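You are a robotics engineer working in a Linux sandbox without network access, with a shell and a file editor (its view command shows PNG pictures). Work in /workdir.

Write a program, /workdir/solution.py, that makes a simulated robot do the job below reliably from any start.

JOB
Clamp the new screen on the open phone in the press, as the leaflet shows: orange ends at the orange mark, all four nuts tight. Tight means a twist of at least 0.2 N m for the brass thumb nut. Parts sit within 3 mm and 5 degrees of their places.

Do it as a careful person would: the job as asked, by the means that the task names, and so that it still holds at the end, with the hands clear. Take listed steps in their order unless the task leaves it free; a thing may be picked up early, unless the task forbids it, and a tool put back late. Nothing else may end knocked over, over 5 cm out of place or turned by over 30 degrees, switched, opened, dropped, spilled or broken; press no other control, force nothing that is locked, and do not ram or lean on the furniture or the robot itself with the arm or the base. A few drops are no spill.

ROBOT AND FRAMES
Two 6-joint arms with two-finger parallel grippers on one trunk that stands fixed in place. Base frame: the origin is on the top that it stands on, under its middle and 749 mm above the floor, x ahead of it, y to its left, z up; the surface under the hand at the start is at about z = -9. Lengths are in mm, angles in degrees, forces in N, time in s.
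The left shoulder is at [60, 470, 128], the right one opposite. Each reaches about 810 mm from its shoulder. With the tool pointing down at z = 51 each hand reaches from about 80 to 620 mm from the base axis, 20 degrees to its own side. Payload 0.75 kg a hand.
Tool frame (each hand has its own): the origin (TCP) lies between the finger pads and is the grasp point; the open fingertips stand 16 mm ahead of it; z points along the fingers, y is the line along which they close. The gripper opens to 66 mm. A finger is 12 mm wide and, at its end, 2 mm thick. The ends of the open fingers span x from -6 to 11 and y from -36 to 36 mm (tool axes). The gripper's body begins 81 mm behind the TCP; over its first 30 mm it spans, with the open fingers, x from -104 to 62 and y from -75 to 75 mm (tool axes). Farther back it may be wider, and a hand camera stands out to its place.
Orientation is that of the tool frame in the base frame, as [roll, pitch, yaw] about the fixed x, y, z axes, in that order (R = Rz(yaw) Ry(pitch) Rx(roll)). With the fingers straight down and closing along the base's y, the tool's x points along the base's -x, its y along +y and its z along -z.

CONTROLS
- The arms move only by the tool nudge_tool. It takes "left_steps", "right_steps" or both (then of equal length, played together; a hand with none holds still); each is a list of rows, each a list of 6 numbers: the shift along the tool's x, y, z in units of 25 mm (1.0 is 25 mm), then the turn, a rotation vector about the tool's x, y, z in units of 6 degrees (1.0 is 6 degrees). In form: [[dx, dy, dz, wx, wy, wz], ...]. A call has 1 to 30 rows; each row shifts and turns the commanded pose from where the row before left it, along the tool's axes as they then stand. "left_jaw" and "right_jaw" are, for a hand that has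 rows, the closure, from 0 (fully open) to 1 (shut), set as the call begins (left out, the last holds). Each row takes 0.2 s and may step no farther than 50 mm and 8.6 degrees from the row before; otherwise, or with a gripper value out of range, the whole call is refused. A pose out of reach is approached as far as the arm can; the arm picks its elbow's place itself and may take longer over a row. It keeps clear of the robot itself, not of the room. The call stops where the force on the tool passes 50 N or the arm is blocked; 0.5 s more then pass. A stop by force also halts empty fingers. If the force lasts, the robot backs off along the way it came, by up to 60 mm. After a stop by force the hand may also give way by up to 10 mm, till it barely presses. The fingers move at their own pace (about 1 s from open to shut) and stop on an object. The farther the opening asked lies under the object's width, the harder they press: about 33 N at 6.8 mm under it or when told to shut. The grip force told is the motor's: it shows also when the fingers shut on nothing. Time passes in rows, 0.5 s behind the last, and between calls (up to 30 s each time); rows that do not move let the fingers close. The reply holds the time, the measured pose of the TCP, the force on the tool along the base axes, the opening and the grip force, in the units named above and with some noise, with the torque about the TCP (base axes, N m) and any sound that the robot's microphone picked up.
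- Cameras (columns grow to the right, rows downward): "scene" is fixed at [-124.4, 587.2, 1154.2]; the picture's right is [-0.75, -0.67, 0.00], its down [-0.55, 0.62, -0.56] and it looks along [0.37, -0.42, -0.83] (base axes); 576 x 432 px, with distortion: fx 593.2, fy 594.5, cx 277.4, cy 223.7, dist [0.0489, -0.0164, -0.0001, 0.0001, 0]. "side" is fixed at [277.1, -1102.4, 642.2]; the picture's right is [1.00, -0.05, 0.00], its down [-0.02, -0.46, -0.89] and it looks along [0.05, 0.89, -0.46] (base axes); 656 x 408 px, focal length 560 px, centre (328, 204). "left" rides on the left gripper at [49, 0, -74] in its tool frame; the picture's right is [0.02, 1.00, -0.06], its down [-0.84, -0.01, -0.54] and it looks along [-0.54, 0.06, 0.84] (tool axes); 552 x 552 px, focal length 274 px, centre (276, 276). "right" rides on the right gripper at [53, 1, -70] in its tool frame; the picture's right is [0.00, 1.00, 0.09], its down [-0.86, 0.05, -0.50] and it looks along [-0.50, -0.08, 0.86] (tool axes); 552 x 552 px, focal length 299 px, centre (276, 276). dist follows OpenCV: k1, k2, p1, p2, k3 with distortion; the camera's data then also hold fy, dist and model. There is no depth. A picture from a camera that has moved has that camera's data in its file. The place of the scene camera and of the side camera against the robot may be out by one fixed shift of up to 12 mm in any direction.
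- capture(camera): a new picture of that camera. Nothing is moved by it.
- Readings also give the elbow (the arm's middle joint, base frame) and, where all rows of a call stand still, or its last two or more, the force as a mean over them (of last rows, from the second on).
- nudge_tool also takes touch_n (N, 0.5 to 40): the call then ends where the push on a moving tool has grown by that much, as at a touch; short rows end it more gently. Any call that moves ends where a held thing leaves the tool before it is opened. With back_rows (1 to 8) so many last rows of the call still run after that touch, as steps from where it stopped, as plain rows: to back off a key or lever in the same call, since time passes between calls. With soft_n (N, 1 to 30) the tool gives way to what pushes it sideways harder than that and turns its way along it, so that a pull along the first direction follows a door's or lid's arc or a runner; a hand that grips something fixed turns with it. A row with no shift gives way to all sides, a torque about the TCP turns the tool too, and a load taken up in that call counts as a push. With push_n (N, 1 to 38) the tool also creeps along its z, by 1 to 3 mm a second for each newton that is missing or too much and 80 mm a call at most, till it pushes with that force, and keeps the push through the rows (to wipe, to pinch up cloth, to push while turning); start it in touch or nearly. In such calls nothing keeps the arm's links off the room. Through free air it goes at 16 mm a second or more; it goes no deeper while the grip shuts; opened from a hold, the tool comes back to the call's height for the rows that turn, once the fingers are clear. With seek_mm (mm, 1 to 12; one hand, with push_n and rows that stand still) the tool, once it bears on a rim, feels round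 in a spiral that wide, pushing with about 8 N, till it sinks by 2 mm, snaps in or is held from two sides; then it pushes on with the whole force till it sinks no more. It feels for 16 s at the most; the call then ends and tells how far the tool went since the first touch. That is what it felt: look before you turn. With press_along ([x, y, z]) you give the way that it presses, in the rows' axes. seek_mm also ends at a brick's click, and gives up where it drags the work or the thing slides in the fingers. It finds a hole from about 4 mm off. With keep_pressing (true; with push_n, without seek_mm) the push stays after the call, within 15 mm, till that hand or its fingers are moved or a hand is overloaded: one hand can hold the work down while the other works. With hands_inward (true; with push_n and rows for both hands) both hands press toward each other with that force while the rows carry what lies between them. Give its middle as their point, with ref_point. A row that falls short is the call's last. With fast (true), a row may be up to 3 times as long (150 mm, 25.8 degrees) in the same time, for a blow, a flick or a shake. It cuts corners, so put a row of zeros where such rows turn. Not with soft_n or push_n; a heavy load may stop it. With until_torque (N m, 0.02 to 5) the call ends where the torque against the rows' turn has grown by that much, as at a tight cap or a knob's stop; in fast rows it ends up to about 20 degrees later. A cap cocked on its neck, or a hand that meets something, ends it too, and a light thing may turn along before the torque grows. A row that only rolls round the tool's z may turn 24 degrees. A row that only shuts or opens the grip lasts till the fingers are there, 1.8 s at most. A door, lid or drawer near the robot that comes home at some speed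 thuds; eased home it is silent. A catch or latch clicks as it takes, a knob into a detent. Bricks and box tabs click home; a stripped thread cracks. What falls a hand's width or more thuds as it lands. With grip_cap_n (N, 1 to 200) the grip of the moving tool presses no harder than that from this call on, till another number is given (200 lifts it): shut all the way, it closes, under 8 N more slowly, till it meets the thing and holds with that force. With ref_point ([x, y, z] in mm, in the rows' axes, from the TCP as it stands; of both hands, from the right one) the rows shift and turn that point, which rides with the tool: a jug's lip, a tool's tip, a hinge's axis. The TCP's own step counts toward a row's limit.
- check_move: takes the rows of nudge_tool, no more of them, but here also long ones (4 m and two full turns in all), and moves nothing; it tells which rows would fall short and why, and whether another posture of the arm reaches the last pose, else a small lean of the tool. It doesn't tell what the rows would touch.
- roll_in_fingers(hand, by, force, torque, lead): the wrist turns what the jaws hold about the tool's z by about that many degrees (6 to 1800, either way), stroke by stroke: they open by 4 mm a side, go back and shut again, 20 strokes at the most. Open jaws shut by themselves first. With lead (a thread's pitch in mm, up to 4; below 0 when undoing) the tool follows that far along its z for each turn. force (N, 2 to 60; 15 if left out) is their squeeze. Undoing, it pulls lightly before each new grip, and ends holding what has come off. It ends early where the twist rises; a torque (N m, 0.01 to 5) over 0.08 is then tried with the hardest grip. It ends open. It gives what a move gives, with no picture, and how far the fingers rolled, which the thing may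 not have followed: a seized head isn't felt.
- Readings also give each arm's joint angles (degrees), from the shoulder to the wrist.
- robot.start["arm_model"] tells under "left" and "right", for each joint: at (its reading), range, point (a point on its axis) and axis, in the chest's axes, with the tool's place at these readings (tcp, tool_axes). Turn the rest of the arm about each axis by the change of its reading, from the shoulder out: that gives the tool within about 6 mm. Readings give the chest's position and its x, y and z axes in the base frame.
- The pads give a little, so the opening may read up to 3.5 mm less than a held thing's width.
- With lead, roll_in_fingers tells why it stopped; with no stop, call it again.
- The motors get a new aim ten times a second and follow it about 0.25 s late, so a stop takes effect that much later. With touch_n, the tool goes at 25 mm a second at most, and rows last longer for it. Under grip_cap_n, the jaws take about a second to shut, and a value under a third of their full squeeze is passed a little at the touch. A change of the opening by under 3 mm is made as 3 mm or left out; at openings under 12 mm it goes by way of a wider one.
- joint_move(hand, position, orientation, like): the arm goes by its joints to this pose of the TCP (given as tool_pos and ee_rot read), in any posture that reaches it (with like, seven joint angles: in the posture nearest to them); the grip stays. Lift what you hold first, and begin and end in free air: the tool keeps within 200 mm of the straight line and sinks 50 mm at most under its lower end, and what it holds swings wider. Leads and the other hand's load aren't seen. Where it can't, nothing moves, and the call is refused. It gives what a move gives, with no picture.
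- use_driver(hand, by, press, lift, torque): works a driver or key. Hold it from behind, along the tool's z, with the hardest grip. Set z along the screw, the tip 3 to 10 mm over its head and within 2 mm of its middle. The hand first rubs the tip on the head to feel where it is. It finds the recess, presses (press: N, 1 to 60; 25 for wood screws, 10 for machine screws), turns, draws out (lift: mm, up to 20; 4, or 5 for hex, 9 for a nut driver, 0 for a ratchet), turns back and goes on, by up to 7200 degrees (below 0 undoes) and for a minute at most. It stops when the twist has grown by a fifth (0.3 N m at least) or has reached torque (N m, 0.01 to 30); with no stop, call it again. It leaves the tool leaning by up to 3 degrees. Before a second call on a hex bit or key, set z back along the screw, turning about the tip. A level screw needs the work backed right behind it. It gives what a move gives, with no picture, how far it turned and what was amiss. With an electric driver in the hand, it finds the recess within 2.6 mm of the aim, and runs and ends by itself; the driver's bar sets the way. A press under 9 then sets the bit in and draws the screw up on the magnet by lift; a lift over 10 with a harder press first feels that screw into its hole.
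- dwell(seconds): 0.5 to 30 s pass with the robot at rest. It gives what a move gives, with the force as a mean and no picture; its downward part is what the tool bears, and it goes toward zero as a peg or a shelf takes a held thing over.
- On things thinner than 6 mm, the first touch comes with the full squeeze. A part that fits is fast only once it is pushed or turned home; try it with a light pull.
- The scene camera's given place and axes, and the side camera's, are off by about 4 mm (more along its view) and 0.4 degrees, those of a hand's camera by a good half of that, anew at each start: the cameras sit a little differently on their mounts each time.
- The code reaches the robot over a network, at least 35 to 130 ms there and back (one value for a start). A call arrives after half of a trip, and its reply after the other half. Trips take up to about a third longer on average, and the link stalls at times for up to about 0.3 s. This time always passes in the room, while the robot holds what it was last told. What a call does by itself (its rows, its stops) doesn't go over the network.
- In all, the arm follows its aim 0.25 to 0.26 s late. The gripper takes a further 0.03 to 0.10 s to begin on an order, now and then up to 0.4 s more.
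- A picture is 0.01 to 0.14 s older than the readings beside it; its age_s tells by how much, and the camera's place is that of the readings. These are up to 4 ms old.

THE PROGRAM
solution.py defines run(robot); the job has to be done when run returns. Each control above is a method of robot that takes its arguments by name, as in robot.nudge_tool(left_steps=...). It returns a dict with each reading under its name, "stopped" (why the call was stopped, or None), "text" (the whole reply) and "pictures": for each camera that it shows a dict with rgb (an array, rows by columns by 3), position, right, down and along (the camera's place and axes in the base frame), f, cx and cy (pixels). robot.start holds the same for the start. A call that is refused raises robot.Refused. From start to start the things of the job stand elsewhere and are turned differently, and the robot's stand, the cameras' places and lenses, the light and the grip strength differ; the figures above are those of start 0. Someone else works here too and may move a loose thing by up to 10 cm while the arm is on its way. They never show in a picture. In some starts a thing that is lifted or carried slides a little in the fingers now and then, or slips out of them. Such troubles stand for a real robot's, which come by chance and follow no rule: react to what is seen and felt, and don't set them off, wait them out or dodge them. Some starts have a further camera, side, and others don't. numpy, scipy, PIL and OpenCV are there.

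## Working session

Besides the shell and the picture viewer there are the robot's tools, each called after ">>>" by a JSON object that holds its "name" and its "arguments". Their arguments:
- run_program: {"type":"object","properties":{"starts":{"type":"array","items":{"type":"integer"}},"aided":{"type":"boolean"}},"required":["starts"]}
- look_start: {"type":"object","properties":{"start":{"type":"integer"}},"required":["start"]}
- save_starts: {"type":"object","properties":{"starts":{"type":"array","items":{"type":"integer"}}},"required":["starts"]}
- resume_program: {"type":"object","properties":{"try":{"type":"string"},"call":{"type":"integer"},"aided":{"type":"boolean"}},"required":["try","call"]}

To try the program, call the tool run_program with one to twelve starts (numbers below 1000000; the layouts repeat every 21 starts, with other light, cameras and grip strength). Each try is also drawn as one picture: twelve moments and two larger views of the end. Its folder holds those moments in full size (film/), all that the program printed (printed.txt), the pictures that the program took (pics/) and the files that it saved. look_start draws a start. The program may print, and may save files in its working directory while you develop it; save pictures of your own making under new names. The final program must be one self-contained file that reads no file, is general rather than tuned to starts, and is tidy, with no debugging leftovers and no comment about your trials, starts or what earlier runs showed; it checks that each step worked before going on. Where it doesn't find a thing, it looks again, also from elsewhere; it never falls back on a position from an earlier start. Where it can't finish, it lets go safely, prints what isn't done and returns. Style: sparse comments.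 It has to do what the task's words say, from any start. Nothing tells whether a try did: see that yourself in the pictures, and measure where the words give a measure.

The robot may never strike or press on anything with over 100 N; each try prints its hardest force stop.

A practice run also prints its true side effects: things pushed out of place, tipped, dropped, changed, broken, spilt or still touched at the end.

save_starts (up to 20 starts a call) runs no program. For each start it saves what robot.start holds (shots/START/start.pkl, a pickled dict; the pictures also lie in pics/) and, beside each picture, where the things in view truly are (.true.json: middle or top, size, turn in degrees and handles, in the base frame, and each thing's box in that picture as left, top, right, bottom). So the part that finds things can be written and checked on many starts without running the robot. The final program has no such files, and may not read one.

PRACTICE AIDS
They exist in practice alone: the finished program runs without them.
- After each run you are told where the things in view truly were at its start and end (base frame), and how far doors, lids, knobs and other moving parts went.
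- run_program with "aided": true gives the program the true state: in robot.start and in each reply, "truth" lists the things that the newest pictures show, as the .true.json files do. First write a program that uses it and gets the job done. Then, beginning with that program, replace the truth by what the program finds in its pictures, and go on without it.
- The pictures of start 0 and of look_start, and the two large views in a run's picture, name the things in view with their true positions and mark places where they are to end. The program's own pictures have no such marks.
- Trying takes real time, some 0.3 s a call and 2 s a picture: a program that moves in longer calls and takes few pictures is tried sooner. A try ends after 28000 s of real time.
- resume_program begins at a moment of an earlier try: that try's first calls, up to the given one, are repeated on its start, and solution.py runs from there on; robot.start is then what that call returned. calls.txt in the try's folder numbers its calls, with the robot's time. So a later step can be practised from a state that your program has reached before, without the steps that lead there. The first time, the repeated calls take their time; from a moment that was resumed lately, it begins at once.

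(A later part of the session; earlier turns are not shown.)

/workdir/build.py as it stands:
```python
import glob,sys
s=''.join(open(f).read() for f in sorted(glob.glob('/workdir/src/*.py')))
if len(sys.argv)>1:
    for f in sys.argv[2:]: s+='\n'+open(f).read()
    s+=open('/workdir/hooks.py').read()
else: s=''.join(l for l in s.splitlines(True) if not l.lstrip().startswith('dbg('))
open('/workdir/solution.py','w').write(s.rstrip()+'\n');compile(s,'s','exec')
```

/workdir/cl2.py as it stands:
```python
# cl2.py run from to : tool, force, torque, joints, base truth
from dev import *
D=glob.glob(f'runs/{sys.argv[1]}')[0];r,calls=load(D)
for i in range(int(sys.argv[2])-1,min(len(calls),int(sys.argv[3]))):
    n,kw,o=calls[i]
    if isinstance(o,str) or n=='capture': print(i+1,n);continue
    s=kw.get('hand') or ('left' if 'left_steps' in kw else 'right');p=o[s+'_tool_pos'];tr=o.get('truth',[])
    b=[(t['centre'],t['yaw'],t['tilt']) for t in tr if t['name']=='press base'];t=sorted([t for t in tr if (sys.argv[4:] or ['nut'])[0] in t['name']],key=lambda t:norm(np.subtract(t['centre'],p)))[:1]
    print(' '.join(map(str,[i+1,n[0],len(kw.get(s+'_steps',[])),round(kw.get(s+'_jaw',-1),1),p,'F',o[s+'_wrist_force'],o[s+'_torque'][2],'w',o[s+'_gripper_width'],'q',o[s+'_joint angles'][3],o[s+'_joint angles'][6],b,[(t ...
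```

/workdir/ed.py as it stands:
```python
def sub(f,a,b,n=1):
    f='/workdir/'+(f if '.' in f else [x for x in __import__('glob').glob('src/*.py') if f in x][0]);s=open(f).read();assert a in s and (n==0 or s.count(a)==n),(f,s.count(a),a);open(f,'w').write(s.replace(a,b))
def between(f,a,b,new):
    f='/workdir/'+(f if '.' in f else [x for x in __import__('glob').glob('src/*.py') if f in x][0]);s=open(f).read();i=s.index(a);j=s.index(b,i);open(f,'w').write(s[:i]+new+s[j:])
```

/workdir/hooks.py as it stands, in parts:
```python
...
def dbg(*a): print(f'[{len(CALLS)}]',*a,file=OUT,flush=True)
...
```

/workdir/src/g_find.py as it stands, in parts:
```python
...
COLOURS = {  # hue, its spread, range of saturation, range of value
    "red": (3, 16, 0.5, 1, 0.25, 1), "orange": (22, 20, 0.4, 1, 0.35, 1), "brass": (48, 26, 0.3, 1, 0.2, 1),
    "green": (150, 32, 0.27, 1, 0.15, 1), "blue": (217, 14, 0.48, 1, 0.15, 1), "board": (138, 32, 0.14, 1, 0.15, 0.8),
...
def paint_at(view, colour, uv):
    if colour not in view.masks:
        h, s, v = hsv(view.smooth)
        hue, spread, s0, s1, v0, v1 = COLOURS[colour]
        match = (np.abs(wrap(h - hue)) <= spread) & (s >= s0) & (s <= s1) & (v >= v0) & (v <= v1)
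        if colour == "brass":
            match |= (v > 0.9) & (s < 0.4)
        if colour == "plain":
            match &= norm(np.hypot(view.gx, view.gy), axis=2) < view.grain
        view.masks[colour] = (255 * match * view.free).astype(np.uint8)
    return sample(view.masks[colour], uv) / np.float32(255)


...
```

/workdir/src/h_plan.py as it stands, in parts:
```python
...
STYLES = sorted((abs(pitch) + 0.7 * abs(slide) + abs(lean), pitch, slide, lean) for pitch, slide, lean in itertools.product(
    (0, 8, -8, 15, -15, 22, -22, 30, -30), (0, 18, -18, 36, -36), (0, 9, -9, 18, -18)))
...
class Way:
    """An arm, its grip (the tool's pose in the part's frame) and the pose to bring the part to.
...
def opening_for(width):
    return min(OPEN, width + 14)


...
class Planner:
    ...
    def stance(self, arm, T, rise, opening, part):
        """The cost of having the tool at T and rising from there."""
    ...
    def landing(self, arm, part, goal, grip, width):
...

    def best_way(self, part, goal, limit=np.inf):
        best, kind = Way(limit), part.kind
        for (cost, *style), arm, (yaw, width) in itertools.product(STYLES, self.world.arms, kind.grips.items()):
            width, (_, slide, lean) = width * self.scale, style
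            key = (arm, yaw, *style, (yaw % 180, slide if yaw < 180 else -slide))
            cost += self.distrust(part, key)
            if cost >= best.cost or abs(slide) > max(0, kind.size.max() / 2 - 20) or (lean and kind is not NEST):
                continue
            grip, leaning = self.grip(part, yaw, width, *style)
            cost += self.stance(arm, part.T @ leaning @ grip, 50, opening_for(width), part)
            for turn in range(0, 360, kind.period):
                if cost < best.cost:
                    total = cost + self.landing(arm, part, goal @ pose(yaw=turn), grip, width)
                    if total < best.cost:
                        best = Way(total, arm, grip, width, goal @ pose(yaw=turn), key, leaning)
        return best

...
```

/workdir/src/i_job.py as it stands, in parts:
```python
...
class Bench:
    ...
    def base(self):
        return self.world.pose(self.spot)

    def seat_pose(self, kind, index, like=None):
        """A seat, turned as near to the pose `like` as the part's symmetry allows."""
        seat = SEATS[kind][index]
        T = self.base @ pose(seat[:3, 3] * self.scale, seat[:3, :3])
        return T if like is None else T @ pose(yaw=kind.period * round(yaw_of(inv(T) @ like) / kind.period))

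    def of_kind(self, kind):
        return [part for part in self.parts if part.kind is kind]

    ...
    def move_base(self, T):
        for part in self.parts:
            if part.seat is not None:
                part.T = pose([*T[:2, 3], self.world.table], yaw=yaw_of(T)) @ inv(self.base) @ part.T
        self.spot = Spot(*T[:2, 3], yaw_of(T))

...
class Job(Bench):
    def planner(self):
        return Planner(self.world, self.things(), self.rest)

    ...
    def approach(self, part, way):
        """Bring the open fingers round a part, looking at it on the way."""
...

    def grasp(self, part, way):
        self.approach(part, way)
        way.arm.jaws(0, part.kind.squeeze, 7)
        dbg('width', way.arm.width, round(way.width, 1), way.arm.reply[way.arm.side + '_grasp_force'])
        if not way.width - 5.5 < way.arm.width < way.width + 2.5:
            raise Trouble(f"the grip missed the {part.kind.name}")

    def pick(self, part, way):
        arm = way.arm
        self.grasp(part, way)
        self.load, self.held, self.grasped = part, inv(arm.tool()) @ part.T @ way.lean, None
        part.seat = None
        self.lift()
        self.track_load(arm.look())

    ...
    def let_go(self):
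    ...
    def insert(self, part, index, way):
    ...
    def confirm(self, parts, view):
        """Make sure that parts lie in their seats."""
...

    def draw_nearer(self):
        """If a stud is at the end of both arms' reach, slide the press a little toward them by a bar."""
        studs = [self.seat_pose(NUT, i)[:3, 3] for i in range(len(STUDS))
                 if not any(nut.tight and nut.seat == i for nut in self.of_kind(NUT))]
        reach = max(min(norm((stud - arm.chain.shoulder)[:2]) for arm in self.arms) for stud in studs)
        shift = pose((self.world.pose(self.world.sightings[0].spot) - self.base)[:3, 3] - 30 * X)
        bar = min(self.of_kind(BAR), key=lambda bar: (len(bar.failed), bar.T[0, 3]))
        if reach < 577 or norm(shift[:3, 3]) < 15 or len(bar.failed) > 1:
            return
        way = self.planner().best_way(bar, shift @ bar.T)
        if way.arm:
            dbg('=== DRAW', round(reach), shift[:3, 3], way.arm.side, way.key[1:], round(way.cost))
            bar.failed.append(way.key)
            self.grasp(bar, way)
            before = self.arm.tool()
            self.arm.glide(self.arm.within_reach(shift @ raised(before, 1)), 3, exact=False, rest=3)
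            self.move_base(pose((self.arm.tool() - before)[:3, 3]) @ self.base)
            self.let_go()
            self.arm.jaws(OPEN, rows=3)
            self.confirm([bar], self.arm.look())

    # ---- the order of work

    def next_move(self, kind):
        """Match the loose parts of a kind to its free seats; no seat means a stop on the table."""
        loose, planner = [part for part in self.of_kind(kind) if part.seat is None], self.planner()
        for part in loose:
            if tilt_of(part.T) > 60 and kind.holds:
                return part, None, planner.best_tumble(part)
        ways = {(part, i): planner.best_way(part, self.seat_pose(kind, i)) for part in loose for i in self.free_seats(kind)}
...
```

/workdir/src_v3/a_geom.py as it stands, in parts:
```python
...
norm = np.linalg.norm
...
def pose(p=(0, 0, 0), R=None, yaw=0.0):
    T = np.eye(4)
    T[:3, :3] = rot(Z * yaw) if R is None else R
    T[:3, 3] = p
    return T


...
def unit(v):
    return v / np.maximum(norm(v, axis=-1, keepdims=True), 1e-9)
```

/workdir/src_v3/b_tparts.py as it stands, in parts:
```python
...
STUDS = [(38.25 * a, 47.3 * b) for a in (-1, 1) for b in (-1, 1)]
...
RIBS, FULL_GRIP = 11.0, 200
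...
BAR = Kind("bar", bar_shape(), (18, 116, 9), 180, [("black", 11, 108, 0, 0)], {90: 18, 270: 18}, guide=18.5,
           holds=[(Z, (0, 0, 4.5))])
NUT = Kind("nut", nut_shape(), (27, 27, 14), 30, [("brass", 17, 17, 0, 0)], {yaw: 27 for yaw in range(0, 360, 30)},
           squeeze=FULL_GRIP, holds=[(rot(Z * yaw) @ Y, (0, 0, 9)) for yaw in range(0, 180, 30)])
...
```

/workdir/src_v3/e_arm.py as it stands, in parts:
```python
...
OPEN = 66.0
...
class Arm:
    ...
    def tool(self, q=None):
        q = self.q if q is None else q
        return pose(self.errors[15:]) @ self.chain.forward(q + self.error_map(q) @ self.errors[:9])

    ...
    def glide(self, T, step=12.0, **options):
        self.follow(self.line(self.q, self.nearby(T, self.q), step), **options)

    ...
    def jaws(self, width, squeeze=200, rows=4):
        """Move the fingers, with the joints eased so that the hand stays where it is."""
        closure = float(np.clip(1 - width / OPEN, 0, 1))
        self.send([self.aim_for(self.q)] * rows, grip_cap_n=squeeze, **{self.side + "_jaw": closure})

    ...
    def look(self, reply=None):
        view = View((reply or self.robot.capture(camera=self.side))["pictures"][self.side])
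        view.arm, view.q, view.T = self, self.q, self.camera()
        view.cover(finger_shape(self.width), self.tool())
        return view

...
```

```bash
cd /workdir; grep -H -A1 'passed its limit' runs/02[2-9]*/out.txt runs/03*/out.txt | grep -v '^--' | sed -e 's/.*runs.//; s/out.txt//; s/reply nudge_tool ..stopped in//; s/the force on the tool passed its limit//; s/(the readings.*//' | cut -c1-110 | paste - - | cut -c1-200; python3 cl2.py 032_start205 743 749 | cut -c1-150;  python3 cl2.py 032_start211 923 930 | cut -c1-150
```

```text
024_start11/:[21]   reply nudge_tool ['stops so far: 1, the hardest at 50 N', 'stopped in row 9 (left hand):  	024_start11/-[21] Traceback (most recent call last):
024_start11/:<run_path>.Trouble: the left arm stopped (stopped in row 9 (left hand):  at 50 N 	024_start11/-
028_start123/:[403]    row 11 (right hand):  at 52 N 	028_start123/:[403] TROUBLE the right arm stopped (stopped in row 11 (right hand):  at 52 N 
028_start123/-[411] load [0.86 0.86] 129 [-0.03 -0.    0.01 -0.01  0.08 -0.02] 17.9	028_start123/:[438]    row 10 (right hand):  at 50 N 
028_start123/:[438] TROUBLE the right arm stopped (stopped in row 10 (right hand):  at 50 N 	028_start123/-[445] load [0.83 0.84] 129 [ 0.2   0.    0.03  0.01  0.08 -0.01] 17.9
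028_start123/:[474]    row 11 (right hand):  at 50 N 	028_start123/:[474] TROUBLE the right arm stopped (stopped in row 11 (right hand):  at 50 N 
028_start123/-[482] load [0.81 0.81] 127 [-0.01  0.01  0.04  0.01  0.02 -0.03] 17.9	028_start123/:[509]    row 10 (right hand):  at 50 N 
028_start123/:[509] TROUBLE the right arm stopped (stopped in row 10 (right hand):  at 50 N 	028_start123/-[517] load [0.82 0.82] 129 [0.2  0.   0.06 0.02 0.03 0.01] 17.9
028_start123/:[748]    row 10 (left hand):  at 56 N 	028_start123/:[748] TROUBLE the left arm stopped (stopped in row 10 (left hand):  at 56 N 
028_start123/-[757] load [0.86 0.86] 119 [-0.05 -0.01 -0.02  0.03  0.05  0.04] 17.9	028_start123/:[820]    row 10 (right hand):  at 50 N 
028_start123/:[820] TROUBLE the right arm stopped (stopped in row 10 (right hand):  at 50 N 	028_start123/-[827] load [0.76 0.76] 129 [ 0.24 -0.    0.03  0.03  0.08 -0.01] 17.9
028_start123/:[856]    row 10 (right hand):  at 50 N 	028_start123/:[856] TROUBLE the right arm stopped (stopped in row 10 (right hand):  at 50 N 
028_start123/-[864] load [0.81 0.82] 130 [ 0.75 -0.02  0.51  0.    0.47 -0.04] 17.9	028_start123/:[894]    row 10 (left hand):  at 57 N 
028_start123/:[894] TROUBLE the left arm stopped (stopped in row 10 (left hand):  at 57 N 	028_start123/-[902] load [0.74 0.74] 118 [ 0.03 -0.   -0.02  0.    0.01  0.07] 17.9
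028_start123/:[930]    row 10 (left hand):  at 55 N 	028_start123/:[930] TROUBLE the left arm stopped (stopped in row 10 (left hand):  at 55 N 
028_start123/-[939] load [0.77 0.77] 118 [-0.01 -0.    0.02  0.01 -0.01 -0.04] 17.9	028_start123/:[966]    row 10 (right hand):  at 50 N 
028_start123/:[966] TROUBLE the right arm stopped (stopped in row 10 (right hand):  at 50 N 	028_start123/-[973] load [0.34 0.72] 130 [-0.43 -0.09  0.41  0.03  0.92  0.37] SLID [-0.18  0.01  1.39  0.2
028_start123/:[1001]   reply joint_move ['stopped (right hand):  at 53 N 	028_start123/:[1001] TROUBLE the right arm stopped (stopped (right hand):  at 53 N 
028_start123/-[1009] load [0.35 0.77] 123 [-0.29 -0.05  0.2   0.04  0.37  0.32] SLID [0.19 0.01 0.8  0.06 3.61	028_start123/:[1042]    row 10 (left hand):  at 59 N 
028_start123/:[1042] TROUBLE the left arm stopped (stopped in row 10 (left hand):  at 59 N 	028_start123/-[1049] load [0.87 0.88] 86 [-0.    0.02  0.02  0.02  0.   -0.08] 17.9
028_start123/:[1078]    row 10 (left hand):  at 58 N 	028_start123/:[1078] TROUBLE the left arm stopped (stopped in row 10 (left hand):  at 58 N 
028_start123/-[1086] load [0.93 0.94] 86 [-0.03 -0.   -0.01 -0.    0.04 -0.04] 17.9	028_start123/:[1112]    row 10 (left hand):  at 56 N 
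028_start123/:[1112] TROUBLE the left arm stopped (stopped in row 10 (left hand):  at 56 N 	028_start123/-[1120] load [0.79 0.79] 119 [-0.03 -0.    0.02  0.01  0.02 -0.  ] 17.9
028_start123/:[1182]    row 10 (right hand):  at 52 N 	028_start123/:[1182] TROUBLE the right arm stopped (stopped in row 10 (right hand):  at 52 N 
028_start123/-[1189] load [0.71 0.72] 116 [ 0.12 -0.01  0.07  0.01  0.08 -0.06] 17.9	028_start123/:[1218]    row 10 (right hand):  at 51 N 
028_start123/:[1218] TROUBLE the right arm stopped (stopped in row 10 (right hand):  at 51 N 	028_start123/-[1226] load [0.71 0.71] 117 [-0.12 -0.    0.1   0.01  0.08 -0.03] 17.9
028_start123/:[1255]    row 10 (left hand):  at 56 N 	028_start123/:[1255] TROUBLE the left arm stopped (stopped in row 10 (left hand):  at 56 N 
028_start123/-[1263] load [0.67 0.67] 109 [ 0.02  0.01  0.    0.06 -0.06  0.05] 17.9	028_start123/:[1291]    row 11 (left hand):  at 55 N 
028_start123/:[1291] TROUBLE the left arm stopped (stopped in row 11 (left hand):  at 55 N 	028_start123/-[1299] load [0.71 0.73] 109 [ 0.01  0.   -0.03  0.03  0.05  0.01] 17.9
028_start123/:[1326]    row 10 (left hand):  at 57 N 	028_start123/:[1326] TROUBLE the left arm stopped (stopped in row 10 (left hand):  at 57 N 
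028_start123/-[1334] load [0.84 0.85] 118 [-0.02  0.    0.06  0.03 -0.03 -0.03] 17.9	028_start123/:[1361]    row 10 (right hand):  at 51 N 
028_start123/:[1361] TROUBLE the right arm stopped (stopped in row 10 (right hand):  at 51 N 	028_start123/-[1368] load [0.82 0.82] 127 [ 0.17 -0.04 -0.05 -0.01 -0.04 -0.01] 17.9
028_start123/:[1430]    row 10 (right hand):  at 51 N 	028_start123/:[1430] TROUBLE the right arm stopped (stopped in row 10 (right hand):  at 51 N 
028_start123/-[1438] load [0.75 0.75] 121 [ 0.08 -0.    0.01  0.01  0.16 -0.01] 17.9	028_start123/:[1470]    row 10 (left hand):  at 60 N 
028_start123/:[1470] TROUBLE the left arm stopped (stopped in row 10 (left hand):  at 60 N 	028_start123/-[1479] load [0.77 0.78] 131 [-0.93 -0.04  0.53  0.04 -0.03 -0.06] 17.9
028_start123/:[1510]    row 10 (right hand):  at 71 N 	028_start123/:[1510] TROUBLE the right arm stopped (stopped in row 10 (right hand):  at 71 N 
028_start123/-[1518] load [0.68 0.7 ] 120 [ 0.34 -0.05  0.33  0.06 -0.79 -0.12] 17.9	028_start123/:[1545]    row 10 (left hand):  at 58 N 
028_start123/:[1545] TROUBLE the left arm stopped (stopped in row 10 (left hand):  at 58 N 	028_start123/-[1552] load [0.74 0.74] 119 [-0.03 -0.01 -0.03 -0.01  0.01 -0.02] 17.9
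028_start123/:[1581]    row 10 (left hand):  at 60 N 	028_start123/:[1581] TROUBLE the left arm stopped (stopped in row 10 (left hand):  at 60 N 
028_start123/-[1589] load [0.69 0.8 ] 119 [ 0.51 -0.09  0.44  0.13 -1.7  -0.12] SLID [ 0.51 -0.02  1.16  0.51 	028_start127/:[458]    row 11 (left hand):  at 50 N 
028_start127/:[458] TROUBLE the left arm stopped (stopped in row 11 (left hand):  at 50 N 	028_start127/-[465] load [0.83 0.83] 115 [ 0.01 -0.    0.05 -0.   -0.04  0.  ] 16.7
028_start127/:[493]   reply joint_move ['stopped (left hand):  at 57 N 	028_start127/:[493] TROUBLE the left arm stopped (stopped (left hand):  at 57 N 
028_start127/-[500] load [0.84 0.84] 114 [ 0.06  0.01  0.04 -0.   -0.01  0.  ] 16.7	028_start127/:[528]   reply joint_move ['stopped (left hand):  at 50 N 
028_start127/:[528] TROUBLE the left arm stopped (stopped (left hand):  at 50 N 	028_start127/-[536] load [0.84 0.84] 115 [-0.02  0.01  0.07 -0.   -0.07  0.01] 16.7
028_start127/:[564]   reply joint_move ['stopped (left hand):  at 50 N 	028_start127/-[571] load [0.82 0.82] 116 [-0.    0.01  0.03  0.   -0.03  0.01] 16.7
028_start127/:[600]    row 11 (left hand):  at 52 N 	028_start127/:[600] TROUBLE the left arm stopped (stopped in row 11 (left hand):  at 52 N 
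028_start127/-[607] load [0.72 0.72] 114 [-0.01 -0.02 -0.    0.04 -0.02  0.07] 16.7	028_start127/:[636]   reply joint_move ['stopped (left hand):  at 50 N 
028_start127/:[636] TROUBLE the left arm stopped (stopped (left hand):  at 50 N 	028_start127/-[644] load [0.83 0.84] 115 [-0.02  0.01  0.06  0.    0.02 -0.12] 16.7
028_start127/:[671]   reply joint_move ['stopped (left hand):  at 50 N 	028_start127/:[671] TROUBLE the left arm stopped (stopped (left hand):  at 50 N 
028_start127/-[678] load [0.65 0.7 ] 114 [-0.13  0.02  0.2  -0.    0.2  -0.1 ] 16.7	028_start127/:[703]    row 11 (left hand):  at 50 N 
028_start127/:[703] TROUBLE the left arm stopped (stopped in row 11 (left hand):  at 50 N 	028_start127/-[710] load [0.78 0.79] 115 [0.07 0.02 0.05 0.01 0.12 0.  ] 16.7
028_start127/:[739]   reply joint_move ['stopped (left hand):  at 50 N 	028_start127/:[739] TROUBLE the left arm stopped (stopped (left hand):  at 50 N 
028_start127/-[747] load [0.8 0.8] 116 [-0.05  0.    0.06  0.02  0.03 -0.07] 16.7	028_start127/:[775]   reply joint_move ['stopped (left hand):  at 50 N 
028_start127/:[775] TROUBLE the left arm stopped (stopped (left hand):  at 50 N 	028_start127/-[782] load [0.8 0.8] 116 [-0.01 -0.    0.04 -0.    0.03  0.05] 16.7
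028_start127/:[809]   reply joint_move ['stopped (left hand):  at 52 N 	028_start127/:[809] TROUBLE the left arm stopped (stopped (left hand):  at 52 N 
028_start127/-[816] load [0.64 0.64] 126 [ 0.01  0.    0.03  0.01  0.   -0.01] 16.7	028_start127/:[843]    row 11 (left hand):  at 51 N 
028_start127/:[843] TROUBLE the left arm stopped (stopped in row 11 (left hand):  at 51 N 	028_start127/-[850] load [0.75 0.77] 112 [ 0.05 -0.    0.02  0.01  0.09 -0.06] 16.7
028_start127/:[878]   reply joint_move ['stopped (left hand):  at 50 N 	028_start127/:[878] TROUBLE the left arm stopped (stopped (left hand):  at 50 N 
028_start127/-[886] load [0.77 0.79] 132 [-0.04 -0.01  0.14  0.01  0.01  0.3 ] 16.7	028_start127/:[914]   reply joint_move ['stopped (left hand):  at 50 N 
028_start127/:[914] TROUBLE the left arm stopped (stopped (left hand):  at 50 N 	028_start127/-[921] load [0.68 0.69] 123 [-0.05  0.    0.01  0.02  0.05 -0.09] 16.7
028_start127/:[947]    row 11 (left hand):  at 50 N 	028_start127/:[947] TROUBLE the left arm stopped (stopped in row 11 (left hand):  at 50 N 
028_start127/-[954] load [0.83 0.83] 114 [ 0.01 -0.01  0.03  0.   -0.05 -0.03] 16.7	028_start127/:[981]    row 11 (left hand):  at 50 N 
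028_start127/:[981] TROUBLE the left arm stopped (stopped in row 11 (left hand):  at 50 N 	028_start127/-[988] load [0.83 0.83] 115 [ 0.07  0.    0.02  0.   -0.   -0.03] 16.7
028_start127/:[1016]   reply joint_move ['stopped (left hand):  at 50 N 	028_start127/:[1016] TROUBLE the left arm stopped (stopped (left hand):  at 50 N 
028_start127/-[1024] load [0.76 0.77] 112 [-0.03  0.    0.06  0.01  0.03 -0.14] 16.7	028_start127/:[1051]   reply joint_move ['stopped (left hand):  at 50 N 
028_start127/:[1051] TROUBLE the left arm stopped (stopped (left hand):  at 50 N 	028_start127/-[1058] load [0.78 0.77] 112 [-0.02  0.03  0.04  0.    0.06  0.01] 16.7
028_start127/:[1085]    row 11 (left hand):  at 50 N 	028_start127/:[1085] TROUBLE the left arm stopped (stopped in row 11 (left hand):  at 50 N 
028_start127/-[1092] load [0.63 0.64] 126 [ 0.    0.03  0.   -0.01 -0.06  0.01] 16.7	028_start127/:[1120]    row 10 (left hand):  at 50 N 
028_start127/:[1120] TROUBLE the left arm stopped (stopped in row 10 (left hand):  at 50 N 	028_start127/-[1127] load [0.74 0.74] 122 [ 0.04  0.01  0.12  0.02 -0.03 -0.11] 16.7
028_start127/:[1154]    row 11 (left hand):  at 50 N 	028_start127/:[1154] TROUBLE the left arm stopped (stopped in row 11 (left hand):  at 50 N 
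028_start127/-[1161] load [0.79 0.79] 113 [ 0.06 -0.    0.03  0.02  0.01  0.03] 16.7	028_start127/:[1189]   reply joint_move ['stopped (left hand):  at 50 N 
028_start127/:[1189] TROUBLE the left arm stopped (stopped (left hand):  at 50 N 	028_start127/-[1197] load [0.83 0.83] 117 [-0.04  0.01  0.07  0.02 -0.08  0.01] 16.7
028_start127/:[1226]   reply joint_move ['stopped (left hand):  at 50 N 	028_start127/:[1226] TROUBLE the left arm stopped (stopped (left hand):  at 50 N 
028_start127/-[1233] load [0.81 0.81] 115 [-0.01  0.02  0.   -0.    0.01 -0.05] 16.7	028_start127/:[1264]   reply joint_move ['stopped (left hand):  at 50 N 
028_start127/:[1264] TROUBLE the left arm stopped (stopped (left hand):  at 50 N 	028_start127/-[1272] load [0.79 0.79] 126 [-0.02  0.02  0.12  0.03 -0.07  0.03] 16.7
028_start127/:[1299]   reply joint_move ['stopped (left hand):  at 50 N 	028_start127/:[1299] TROUBLE the left arm stopped (stopped (left hand):  at 50 N 
028_start127/-[1306] load [0.71 0.72] 126 [-0.   -0.   -0.   -0.    0.   -0.05] 16.7	028_start127/:[1333]    row 11 (left hand):  at 50 N 
028_start127/:[1333] TROUBLE the left arm stopped (stopped in row 11 (left hand):  at 50 N 	028_start127/-[1340] load [0.68 0.68] 124 [-0.02  0.01  0.09 -0.   -0.04 -0.04] 16.7
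028_start127/:[1367]    row 11 (left hand):  at 50 N 	028_start127/:[1367] TROUBLE the left arm stopped (stopped in row 11 (left hand):  at 50 N 
028_start127/-[1374] load [0.74 0.75] 116 [ 0.04 -0.01  0.02 -0.    0.04  0.04] 16.7	028_start127/:[1401]    row 11 (left hand):  at 50 N 
028_start127/:[1401] TROUBLE the left arm stopped (stopped in row 11 (left hand):  at 50 N 	028_start127/-[1408] load [0.66 0.72] 111 [-0.01 -0.01  0.07  0.01  0.01 -0.17] 16.7
028_start127/:[1436]   reply joint_move ['stopped (left hand):  at 50 N 	028_start127/:[1436] TROUBLE the left arm stopped (stopped (left hand):  at 50 N 
028_start127/-[1444] load [0.78 0.78] 116 [-0.03 -0.01  0.01 -0.01  0.04  0.07] 16.7	028_start127/:[1473]   reply joint_move ['stopped (left hand):  at 50 N 
028_start127/:[1473] TROUBLE the left arm stopped (stopped (left hand):  at 50 N 	028_start127/-[1480] load [0.75 0.76] 116 [-0.02  0.02  0.01 -0.01  0.05 -0.01] 16.7
028_start127/:[1507]    row 11 (left hand):  at 50 N 	028_start127/:[1507] TROUBLE the left arm stopped (stopped in row 11 (left hand):  at 50 N 
028_start127/-[1514] load [0.72 0.72] 111 [-0.05 -0.    0.1  -0.   -0.03  0.  ] 16.7	028_start127/:[1541]    row 10 (left hand):  at 54 N 
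028_start127/:[1541] TROUBLE the left arm stopped (stopped in row 10 (left hand):  at 54 N 	028_start127/-[1548] load [0.75 0.78] 111 [ 0.07  0.    0.01 -0.01  0.03 -0.11] 16.7
028_start127/:[1575]   reply joint_move ['stopped (left hand):  at 50 N 	028_start127/:[1575] TROUBLE the left arm stopped (stopped (left hand):  at 50 N 
028_start127/-[1583] load [0.74 0.76] 124 [-0.06  0.01  0.17  0.01 -0.06 -0.05] 16.7	028_start127/:[1610]   reply joint_move ['stopped (left hand):  at 50 N 
028_start127/:[1610] TROUBLE the left arm stopped (stopped (left hand):  at 50 N 	028_start127/-[1617] load [0.68 0.68] 127 [-0.03  0.02  0.09  0.01  0.05  0.03] 16.7
028_start127/:[1643]    row 11 (left hand):  at 50 N 	028_start127/:[1643] TROUBLE the left arm stopped (stopped in row 11 (left hand):  at 50 N 
028_start127/-[1650] load [0.73 0.75] 124 [ 0.05 -0.02  0.01  0.01  0.06 -0.09] 16.7	028_start127/:[1677]    row 11 (left hand):  at 50 N 
028_start127/:[1677] TROUBLE the left arm stopped (stopped in row 11 (left hand):  at 50 N 	028_start127/-[1684] load [0.81 0.81] 113 [ 0.01 -0.01  0.08  0.02 -0.05 -0.05] 16.7
028_start128/:[830]   reply joint_move ['stopped (left hand):  at 50 N 	028_start128/:[830] TROUBLE the left arm stopped (stopped (left hand):  at 50 N 
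028_start128/-[837] load [0.74 0.74] 136 [-0.01 -0.   -0.01  0.01  0.06 -0.01] 18.7	028_start128/:[971]   reply joint_move ['stopped (left hand):  at 50 N 
028_start128/:[971] TROUBLE the left arm stopped (stopped (left hand):  at 50 N 	028_start128/-[978] load [0.87 0.87] 109 [-0.   -0.01  0.02 -0.    0.05 -0.03] 18.7
028_start131/:[534]   reply joint_move ['stopped (left hand):  at 50 N 	028_start131/:[534] TROUBLE the left arm stopped (stopped (left hand):  at 50 N 
028_start131/-[542] load [0.43 0.89] 135 [ 0.07 -0.    1.02  0.03  0.04 -0.07] SLID [-1.64  0.02  2.44  0.01  	028_start131/:[667]   reply joint_move ['stopped (left hand):  at 50 N 
028_start131/:[667] TROUBLE the left arm stopped (stopped (left hand):  at 50 N 	028_start131/-[675] load [0.89 0.89] 134 [-0.02  0.01  0.02 -0.   -0.01 -0.02] 17.6
028_start131/:[704]   reply joint_move ['stopped (left hand):  at 50 N 	028_start131/:[704] TROUBLE the left arm stopped (stopped (left hand):  at 50 N 
028_start131/-[712] load [0.73 0.72] 134 [-0.02 -0.    0.06  0.01  0.08 -0.02] 17.6	028_start131/:[741]   reply joint_move ['stopped (left hand):  at 50 N 
028_start131/:[741] TROUBLE the left arm stopped (stopped (left hand):  at 50 N 	028_start131/-[749] load [0.72 0.73] 135 [-0.04 -0.   -0.07  0.06  0.01 -0.03] 17.6
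028_start131/:[847]   reply joint_move ['stopped (left hand):  at 50 N 	028_start131/:[847] TROUBLE the left arm stopped (stopped (left hand):  at 50 N 
028_start131/-[855] load [0.73 0.73] 148 [-0.06  0.    0.04  0.01  0.01  0.04] 17.6	028_start131/:[918]   reply joint_move ['stopped (left hand):  at 50 N 
028_start131/:[918] TROUBLE the left arm stopped (stopped (left hand):  at 50 N 	028_start131/-[925] load [0.77 0.77] 147 [ 0.04  0.    0.06  0.01 -0.    0.01] 17.6
028_start131/:[984]   reply joint_move ['stopped (left hand):  at 50 N 	028_start131/:[984] TROUBLE the left arm stopped (stopped (left hand):  at 50 N 
028_start131/-[992] load [0.43 0.78] 136 [ 0.56 -0.03  1.48  0.05  0.33 -0.08] SLID [-1.26 -0.    2.78  0.1   	028_start131/:[1021]   reply joint_move ['stopped (left hand):  at 50 N 
028_start131/:[1021] TROUBLE the left arm stopped (stopped (left hand):  at 50 N 	028_start131/-[1029] load [0.73 0.73] 148 [ 0.01  0.01  0.14 -0.01 -0.05 -0.05] 17.6
028_start131/:[1058]   reply joint_move ['stopped (left hand):  at 51 N 	028_start131/:[1058] TROUBLE the left arm stopped (stopped (left hand):  at 51 N 
028_start131/-[1066] load [0.91 0.91] 99 [ 0.   -0.    0.01  0.    0.04 -0.02] 17.6	028_start131/:[1167]   reply joint_move ['stopped (left hand):  at 51 N 
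028_start131/:[1167] TROUBLE the left arm stopped (stopped (left hand):  at 51 N 	028_start131/-[1176] load [0.88 0.89] 133 [-0.03  0.01  0.03 -0.   -0.02 -0.27] 17.6
028_start131/:[1205]   reply joint_move ['stopped (left hand):  at 50 N 	028_start131/:[1205] TROUBLE the left arm stopped (stopped (left hand):  at 50 N 
028_start131/-[1213] load [0.89 0.89] 134 [ 0.01 -0.    0.   -0.01 -0.02 -0.07] 17.6	028_start131/:[1310]   reply joint_move ['stopped (left hand):  at 52 N 
028_start131/:[1310] TROUBLE the left arm stopped (stopped (left hand):  at 52 N 	028_start131/-[1319] load [0.8 0.8] 147 [-0.02  0.    0.05  0.02 -0.04 -0.01] 17.6
028_start131/:[1347]   reply joint_move ['stopped (left hand):  at 50 N 	028_start131/:[1347] TROUBLE the left arm stopped (stopped (left hand):  at 50 N 
028_start131/-[1355] load [0.75 0.75] 147 [ 0.03  0.    0.08 -0.01  0.07 -0.02] 17.6	028_start131/:[1519]   reply joint_move ['stopped (left hand):  at 50 N 
028_start131/:[1519] TROUBLE the left arm stopped (stopped (left hand):  at 50 N 	028_start131/-[1528] load [0.75 0.76] 134 [ 0.33 -0.01  0.78  0.    0.5   0.05] 17.6
028_start131/:[1555]   reply joint_move ['stopped (left hand):  at 50 N 	028_start131/:[1555] TROUBLE the left arm stopped (stopped (left hand):  at 50 N 
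028_start131/-[1563] load [0.74 0.76] 136 [-0.02 -0.01 -0.02 -0.01  0.07  0.04] 17.6	028_start131/:[1590]   reply joint_move ['stopped (left hand):  at 50 N 
028_start131/:[1590] TROUBLE the left arm stopped (stopped (left hand):  at 50 N 	028_start131/-[1597] load [0.73 0.74] 134 [-0.03 -0.   -0.01  0.01  0.06 -0.02] 17.6
028_start131/:[1627]   reply joint_move ['stopped (left hand):  at 50 N 	028_start131/:[1627] TROUBLE the left arm stopped (stopped (left hand):  at 50 N 
028_start131/-[1634] load [0.72 0.72] 133 [ 0.03 -0.   -0.03  0.03  0.08 -0.05] 17.6	028_start145/:[432]   reply joint_move ['stopped (left hand):  at 53 N 
028_start145/:[432] TROUBLE the left arm stopped (stopped (left hand):  at 53 N 	028_start145/-[441] load [0.86 0.88] 128 [-0.84  0.01  0.61 -0.    0.12  0.09] 16.8
028_start145/:[471]   reply joint_move ['stopped (left hand):  at 51 N 	028_start145/:[471] TROUBLE the left arm stopped (stopped (left hand):  at 51 N 
028_start145/-[479] load [0.9 0.9] 130 [-0.01  0.    0.04 -0.   -0.04  0.02] 16.8	028_start145/:[509]   reply joint_move ['stopped (left hand):  at 53 N 
028_start145/:[509] TROUBLE the left arm stopped (stopped (left hand):  at 53 N 	028_start145/-[518] load [0.77 0.77] 128 [-0.04  0.    0.02  0.03 -0.07  0.24] 16.8
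028_start145/:[547]   reply joint_move ['stopped (left hand):  at 52 N 	028_start145/:[547] TROUBLE the left arm stopped (stopped (left hand):  at 52 N 
028_start145/-[555] load [0.69 0.69] 128 [-0.75  0.01  0.55  0.01  0.2   0.22] 16.8	028_start145/:[584]   reply joint_move ['stopped (left hand):  at 50 N 
028_start145/:[584] TROUBLE the left arm stopped (stopped (left hand):  at 50 N 	028_start145/-[591]   reply nudge_tool ['heard: thud', 'stopped in row 20 (left hand): the held thing left the
028_start145/:[629]   reply joint_move ['stopped (left hand):  at 51 N 	028_start145/:[629] TROUBLE the left arm stopped (stopped (left hand):  at 51 N 
028_start145/-[638] load [0.76 0.78] 129 [ 0.22  0.01  0.92 -0.03  0.46  0.12] 16.8	028_start145/:[666]   reply joint_move ['stopped (left hand):  at 52 N 
028_start145/:[666] TROUBLE the left arm stopped (stopped (left hand):  at 52 N 	028_start145/-[674] load [0.67 0.65] 145 [-0.01  0.01  0.06  0.   -0.04 -0.19] 16.8
028_start145/:[705]   reply joint_move ['stopped (left hand):  at 50 N 	028_start145/:[705] TROUBLE the left arm stopped (stopped (left hand):  at 50 N 
028_start145/-[714] load [0.79 0.78] 144 [-0.05 -0.01  0.06  0.01  0.06  0.05] 16.8	028_start145/:[742]    row 10 (left hand):  at 50 N 
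028_start145/:[742] TROUBLE the left arm stopped (stopped in row 10 (left hand):  at 50 N 	028_start145/-[750] load [0.74 0.73] 117 [-0.03  0.01  0.07 -0.01  0.01  0.11] 16.8
028_start145/:[779]   reply joint_move ['stopped (left hand):  at 50 N 	028_start145/:[779] TROUBLE the left arm stopped (stopped (left hand):  at 50 N 
028_start145/-[788] load [0.72 0.72] 117 [-0.02  0.   -0.    0.01 -0.09 -0.08] 16.8	028_start145/:[818]   reply joint_move ['stopped (left hand):  at 52 N 
028_start145/:[818] TROUBLE the left arm stopped (stopped (left hand):  at 52 N 	028_start145/-[826] load [0.82 0.88] 129 [-1.4   0.01  1.16 -0.01  0.35 -0.  ] SLID [-1.49 -0.    1.78 -0.05 -
028_start145/:[857]   reply joint_move ['stopped (left hand):  at 51 N 	028_start145/:[857] TROUBLE the left arm stopped (stopped (left hand):  at 51 N 
028_start145/-[866] load [0.88 0.88] 130 [-0.04 -0.01  0.01  0.01 -0.08  0.04] 16.8	028_start145/:[897]   reply joint_move ['stopped (left hand):  at 52 N 
028_start145/:[897] TROUBLE the left arm stopped (stopped (left hand):  at 52 N 	028_start145/-[905] load [0.73 0.72] 140 [-0.03  0.   -0.02  0.01 -0.07 -0.  ] 16.8
028_start145/:[938]   reply joint_move ['stopped (left hand):  at 53 N 	028_start145/:[938] TROUBLE the left arm stopped (stopped (left hand):  at 53 N 
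028_start145/-[947] load [0.29 0.76] 142 [-0.39  0.06  0.96  0.07 -0.7   0.33] SLID [-0.1  -0.01  3.48  0.03  	028_start145/:[1013]   reply joint_move ['stopped (left hand):  at 50 N 
028_start145/:[1013] TROUBLE the left arm stopped (stopped (left hand):  at 50 N 	028_start145/-[1020] load [0.1  0.59] 129 [-1.    0.4  -0.19 -0.63  0.61 -1.03] SLID [-0.17 -0.04  0.85 -0.26 
028_start145/:[1047]    row 10 (left hand):  at 50 N 	028_start145/:[1047] TROUBLE the left arm stopped (stopped in row 10 (left hand):  at 50 N 
028_start145/-[1055] load [0.75 0.75] 131 [-0.    0.    0.03 -0.01  0.03  0.01] 16.8	028_start145/:[1087]   reply joint_move ['stopped (left hand):  at 52 N 
028_start145/:[1087] TROUBLE the left arm stopped (stopped (left hand):  at 52 N 	028_start145/-[1096] load [0.76 0.78] 130 [-0.67 -0.01  0.7   0.01  0.17 -0.03] 16.8
028_start145/:[1126]   reply joint_move ['stopped (left hand):  at 51 N 	028_start145/:[1126] TROUBLE the left arm stopped (stopped (left hand):  at 51 N 
028_start145/-[1134] load [0.33 0.71] 141 [-0.23  0.04  0.19 -0.05  0.58 -0.17] SLID [-0.23  0.    0.55 -0.09 	028_start145/:[1166]   reply joint_move ['stopped (left hand):  at 50 N 
028_start145/:[1166] TROUBLE the left arm stopped (stopped (left hand):  at 50 N 	028_start145/-[1175] load [0.39 0.76] 142 [-0.52  0.01  0.31 -0.01  0.9   0.18] SLID [-0.3  -0.03  1.16  0.03 
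028_start145/:[1204]   reply joint_move ['stopped (left hand):  at 50 N 	028_start145/:[1204] TROUBLE the left arm stopped (stopped (left hand):  at 50 N 
028_start145/-[1212] load [0.74 0.74] 111 [-0.01  0.03  0.04 -0.07 -0.02  0.19] 16.8	028_start145/:[1244]   reply joint_move ['stopped (left hand):  at 54 N 
028_start145/:[1244] TROUBLE the left arm stopped (stopped (left hand):  at 54 N 	028_start145/-[1252] load [0.7 0.8] 114 [-0.65  0.02  0.16  0.   -1.39  0.28] 16.8
028_start145/:[1283]   reply joint_move ['stopped (left hand):  at 52 N 	028_start145/:[1283] TROUBLE the left arm stopped (stopped (left hand):  at 52 N 
028_start145/-[1292] load [0.52 0.8 ] 114 [-0.07  0.01 -0.06 -0.05 -1.61 -0.11] SLID [-0.36 -0.    0.73  0.12 	028_start145/:[1338]   reply joint_move ['stopped (left hand):  at 51 N 
028_start145/:[1338] TROUBLE the left arm stopped (stopped (left hand):  at 51 N 	028_start145/-[1346] load [0.66 0.64] 118 [-0.02  0.01  0.07 -0.    0.01 -0.02] 16.8
028_start145/:[1377]   reply joint_move ['stopped (left hand):  at 51 N 	028_start145/:[1377] TROUBLE the left arm stopped (stopped (left hand):  at 51 N 
028_start145/-[1386] load [0.62 0.72] 123 [-0.93 -0.01  0.39  0.01 -1.06 -0.13] 16.8	028_start145/:[1413]   reply joint_move ['stopped (left hand):  at 51 N 
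028_start145/:[1413] TROUBLE the left arm stopped (stopped (left hand):  at 51 N 	028_start145/-[1420] load [0.67 0.67] 135 [-0.03 -0.03  0.06  0.01  0.02  0.03] 16.8
028_start145/:[1464]   reply joint_move ['stopped (left hand):  at 53 N 	028_start145/:[1464] TROUBLE the left arm stopped (stopped (left hand):  at 53 N 
028_start145/-[1472] load [0.31 0.8 ] 130 [-0.2   0.03  0.44  0.05  0.39 -0.41] SLID [-0.29  0.    1.18  0.02 	028_start145/:[1506]   reply joint_move ['stopped (left hand):  at 51 N 
028_start145/:[1506] TROUBLE the left arm stopped (stopped (left hand):  at 51 N 	028_start145/-[1515] load [0.28 0.81] 128 [-0.03  0.03 -0.15 -0.02 -0.25 -0.  ] SLID [ 0.02 -0.02  0.71  0.   
028_start145/:[1542]   reply joint_move ['stopped (left hand):  at 50 N 	028_start145/:[1542] TROUBLE the left arm stopped (stopped (left hand):  at 50 N 
028_start145/-[1550] load [0.43 0.89] 133 [-0.16  0.02  0.18 -0.04 -0.28  0.06] SLID [-0.05  0.02  0.03  0.02 	028_start145/:[1595]   reply joint_move ['stopped (left hand):  at 52 N 
028_start145/:[1595] TROUBLE the left arm stopped (stopped (left hand):  at 52 N 	028_start145/-[1603] load [0.7 0.7] 127 [-0.01  0.    0.02 -0.01 -0.06  0.  ] 16.8
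028_start145/:[1637]   reply joint_move ['stopped (left hand):  at 53 N 	028_start145/:[1637] TROUBLE the left arm stopped (stopped (left hand):  at 53 N 
028_start145/-[1646] load [0.77 0.77] 128 [-0.04  0.    0.05 -0.01 -0.02 -0.1 ] 16.8	030_start151/:[749]   reply joint_move ['stopped (left hand):  at 58 N 
030_start151/:[749] TROUBLE the left arm stopped (stopped (left hand):  at 58 N 	030_start151/-[753] rss 429
030_start151/:[1085]   reply joint_move ['stopped (left hand):  at 56 N 	030_start151/:[1085] TROUBLE the left arm stopped (stopped (left hand):  at 56 N 
030_start151/-[1089] rss 429	030_start151/:[1291]    row 7 (left hand):  at 56 N 
030_start151/:[1291] TROUBLE the left arm stopped (stopped in row 7 (left hand):  at 56 N 	030_start151/-[1295] rss 429
031_start169/:[668]    row 22 (left hand):  at 53 N 	031_start169/:[668] TROUBLE the left arm stopped (stopped in row 22 (left hand):  at 53 N 
031_start169/-[672] rss 419	032_start205/:[745]    row 9 (right hand):  at 50 N 
032_start205/-[747] feel [-0.2 -0.4 -0.3] -0.7 TRUE [-0.1  0.5 -2.2] yaw 149 tilt 0 base [371.0, -11.0] -86.0	032_start211/:[926]    row 5 (left hand):  at 50 N 
032_start211/-[926] feel [-0.6 -1.1  0.8] -0.1 TRUE [ 0.3 -0.1 -2. ] yaw 137 tilt 2 base [293.0, 78.0] 92.0	
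743 capture
744 j 0 -1 [424.9 -48.3 89.9] F [1.7 1.5 1.6] -04 w 27.4 q 43.1 11.9 [370 -11 30] -86 0 [424 -47 78] 64 0
745 n 9 -1 [424.2 -48.7 81.3] F [-3.3 -4.3 -1.6] 02 w 27.4 q 44.4 11.8 [371 -11 30] -86 0 [422 -48 69] 63 1
746 j 0 -1 [424.3 -48.7 79.8] F [-5.4 -5.2 -6.5] -01 w 27.4 q 44.9 11.8 [371 -11 30] -86 0 [423 -48 67] 63 0
747 n 5 -1 [424.7 -48.3 79.8] F [-9.1 -10.5 -0.7] -03 w 27.4 q 44.1 11.7 [371 -11 30] -86 0 [423 -48 67] 63 0
748 n 5 -1 [424.5 -48.3 79.8] F [7 6.9 0.3] 04 w 27.4 q 44.3 12 [371 -11 30] -86 0 [423 -48 67] 63 0
749 n 6 -1 [424.2 -49.3 80.4] F [7.9 9.4 -0.3] -06 w 27.4 q 45.8 11.2 [371 -11 30] -86 0 [423 -48 68] 64 0
923 j 0 -1 [249.2 117.1 82.3] F [-0.6 0.1 -1.7] 03 w 24.8 q 99.9 155.7 [294 77 25] 93 0 [246 114 70] -141 0
924 j 0 -1 [250 116.6 82.3] F [0.3 -0.4 -3.4] -01 w 24.8 q 99.9 155.6 [294 77 25] 93 0 [247 113 70] -141 0
925 n 9 -1 [249.1 118.1 74.4] F [-0.6 1 4.9] 06 w 24.8 q 100.8 155.6 [294 77 25] 93 0 [246 115 62] -141 0
926 n 5 -1 [249.3 115.5 73.3] F [-0.6 0.6 -0.1] 03 w 24.4 q 100.4 155.2 [293 78 25] 92 0 [246 113 61] -131 2
927 j 0 -1 [249.3 115.6 73.3] F [-2.7 1.9 -1] -02 w 24.4 q 100.4 155.2 [293 78 25] 92 0 [246 113 61] -131 2
928 n 5 -1 [249 115.4 72.2] F [6.6 -8.7 -3.4] -05 w 24.3 q 101 155.5 [293 78 25] 92 0 [246 113 60] -131 0
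929 n 4 -1 [249.1 115.1 72.4] F [-3 7 -0.9] -05 w 24.3 q 100.3 156.1 [293 78 25] 92 0 [246 113 60] -131 0
930 n 30 -1 [249 114.8 71.6] F [-0.1 -0.2 -1.9] 07 w 24.3 q 100.3 -46 [293 78 25] 92 0 [246 113 59] 27 0
```

```bash
cd /workdir; cat > /tmp/e.py <<'EOF'
import sys; sys.path.insert(0,'/workdir')
from ed import *
sub('g_find','"red": (3, 16, 0.5, 1, 0.25, 1), "orange": (22, 20, 0.4, 1, 0.35, 1), "brass": (48, 26, 0.3, 1, 0.2, 1),',
 '"red": (3, 16, 0.5, 1, 0.18, 1), "orange": (22, 20, 0.4, 1, 0.28, 1), "brass": (48, 26, 0.3, 1, 0.2, 1),')
sub('g_find','''            match |= (v > 0.9) & (s < 0.4)
''','''            glare, shade = (v > 0.9) & (s < 0.4), (np.abs(h - hue) < 18) & (s > 0.45) & (v > 0.08)
            match |= glare | shade
''')
between('i_job','    def draw_nearer','    # ---- the order of work','''    def draw_nearer(self):
        """If a stud is at the end of both arms' reach, pull the press a little toward one of them by a bar."""
        studs = [self.seat_pose(NUT, i)[:3, 3] for i in range(len(STUDS))
                 if not any(nut.tight and nut.seat == i for nut in self.of_kind(NUT))]
        reach = max(min(norm((stud - arm.chain.shoulder)[:2]) for arm in self.arms) for stud in studs)
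        home = self.world.pose(self.world.sightings[0].spot)[:3, 3]
        arm = min(self.arms, key=lambda arm: norm(home - arm.chain.shoulder))
        toward = unit((arm.chain.shoulder - home) * [1, 1, 0])
        length = 28 - (self.base[:3, 3] - home) @ toward
        bar = min(self.of_kind(BAR), key=lambda bar: (len(bar.failed), -bar.T[:3, 3] @ toward))
        if reach < 577 or length < 12 or len(bar.failed) > 1:
            return
        way = self.planner().best_way(bar, bar.T, arms=[arm])
        if way.arm:
            dbg('=== DRAW', round(reach), round(length), way.arm.side, way.key[1:], round(way.cost))
            bar.failed.append(way.key)
            self.grasp(bar, way, FULL_GRIP)
            start = arm.tool()
            for lead in range(0, 25, 6):
                arm.glide(pose(toward * (length + lead)) @ start, 3, exact=False, rest=3)
                dbg('pulled', (arm.tool() - start)[:3, 3], arm.reply[arm.side + '_wrist_force'])
                if (arm.tool() - start)[:3, 3] @ toward > length:
                    break
            self.move_base(pose((arm.tool() - start)[:3, 3]) @ self.base)
            self.let_go()
            arm.jaws(OPEN, rows=3)
            self.confirm([bar], arm.look())

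''')
sub('i_job','''    def grasp(self, part, way):
        self.approach(part, way)
        way.arm.jaws(0, part.kind.squeeze, 7)''','''    def grasp(self, part, way, squeeze):
        self.approach(part, way)
        way.arm.jaws(0, squeeze, 7)''')
sub('i_job','self.grasp(part, way)\n','self.grasp(part, way, part.kind.squeeze)\n')
sub('h_plan','''    def best_way(self, part, goal, limit=np.inf):
        best, kind = Way(limit), part.kind
        for (cost, *style), arm, (yaw, width) in itertools.product(STYLES, self.world.arms, kind.grips.items()):''','''    def best_way(self, part, goal, limit=np.inf, arms=None):
        best, kind = Way(limit), part.kind
        for (cost, *style), arm, (yaw, width) in itertools.product(STYLES, arms or self.world.arms, kind.grips.items()):''')
sub('h_plan','''            cost += self.stance(arm, part.T @ leaning @ grip, 50, opening_for(width), part)
''','''            if kind is NUT and part.seat is not None:
                cost += self.landing(arm, part, part.T, grip, width)
            else:
                cost += self.stance(arm, part.T @ leaning @ grip, 50, opening_for(width), part)
''')
EOF
python3 /tmp/e.py && python3 build.py dev; ls runs/032_start228/state*.pkl | tr '\n' ' '; ls runs/032_start220/state4*.pkl runs/032_start249/state4*.pkl; cat x6.py | head -30; sed -n '432,434p' runs/032_start228/calls.txt | cut -c1-100;  head -3 runs/032_start228/calls.txt | cut -c1-100
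```

```text
runs/032_start228/state1015.pkl runs/032_start228/state121.pkl runs/032_start228/state1258.pkl runs/032_start228/state1408.pkl runs/032_start228/state1422.pkl runs/032_start228/state1436.pkl runs/032_start228/state1450.pkl runs/032_start228/state1464.pkl runs/032_start228/state1478.pkl runs/032_start228/state1492.pkl runs/032_start228/state1506.pkl runs/032_start228/state1520.pkl runs/032_start228/state1534.pkl runs/032_start228/state1548.pkl runs/032_start228/state156.pkl runs/032_start228/state1562.pkl runs/032_start228/state1576.pkl runs/032_start228/state1590.pkl runs/032_start228/state1604.pkl runs/032_start228/state1618.pkl runs/032_start228/state1632.pkl runs/032_start228/state1646.pkl runs/032_start228/state1660.pkl runs/032_start228/state1674.pkl runs/032_start228/state1688.pkl runs/032_start228/state1702.pkl runs/032_start228/state184.pkl runs/032_start228/state218.pkl runs/032_start228/state250.pkl runs/032_start228/state286.pkl runs/032_start228/state326.pkl runs/032_start228/state364.pkl runs/032_start228/state396.pkl runs/032_start228/state432.pkl runs/032_start228/state507.pkl runs/032_start228/state728.pkl runs/032_start228/state790.pkl runs/032_start228/state80.pkl runs/032_start228/state986.pkl runs/032_start220/state434.pkl
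runs/032_start249/state401.pkl
runs/032_start249/state441.pkl
def run(robot):
    job=resumed(robot,'runs/025_start1/state573.pkl');job.clutter=[];arm=job.arm;arm.aim=None
    nut=[n for n in job.of_kind(NUT) if n.tight][0];job.approach(nut,job.planner().best_way(nut,nut.T))
    def yaw():
        tr=SPY.truth;B=[t for t in tr if t['name']=='press base'][0];t=min([t for t in tr if 'nut' in t['name']],key=lambda t:norm(t['centre']-nut.T[:3,3]));return f"{(B['yaw']-t['yaw'])%360:.0f} base {B['centre'][:2]} {B['yaw']}"
    def slow(h,off,dz=0,n=8):
        T=[]
        for k in range(1,n+1):
            arm.follow([arm.nearby(raised(job.nut_grip(nut,h-5*k,off),dz),arm.q)],exact=False,rest=3);T.append(arm.reply[arm.side+'_torque'][2])
        return np.array(T),arm.width
    for name in ['slow','slow','off3.5','off5','low','high','quick','quick','fast','fast','slow']:
        h=job.regrip(nut,True);y=yaw();r=''
        if name=='slow': r=slow(h,2)
        if name[:3] in('off','low','hig'):
            off=float(name[3:]) if name[0]=='o' else 2;dz={'low':-1.5,'high':4}.get(name,0)
            arm.jaws(40,rows=3);arm.settle(raised(job.nut_grip(nut,h,off),dz),.4,5,height=1);arm.jaws(0,200,5);r=slow(h,off,dz)
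        if name=='quick': arm.roll(47);r=arm.width
        if name=='fast':
            arm.call("nudge_tool", **{arm.side + "_steps": [[0, 0, 0, 0, 0, 8.0]]},fast=True);arm.aim=arm.aim+np.eye(6)[5]*arm.sign*48;r=arm.width
        dbg('X',name,y,'->',yaw(),r,arm.reply[arm.side+'_grasp_force'])
    job.let_go()
432 576.7 s capture
433 580.5 s nudge_tool
434 581.2 s joint_move
1 1.0 s joint_move
2 3.8 s nudge_tool
3 4.6 s joint_move
```

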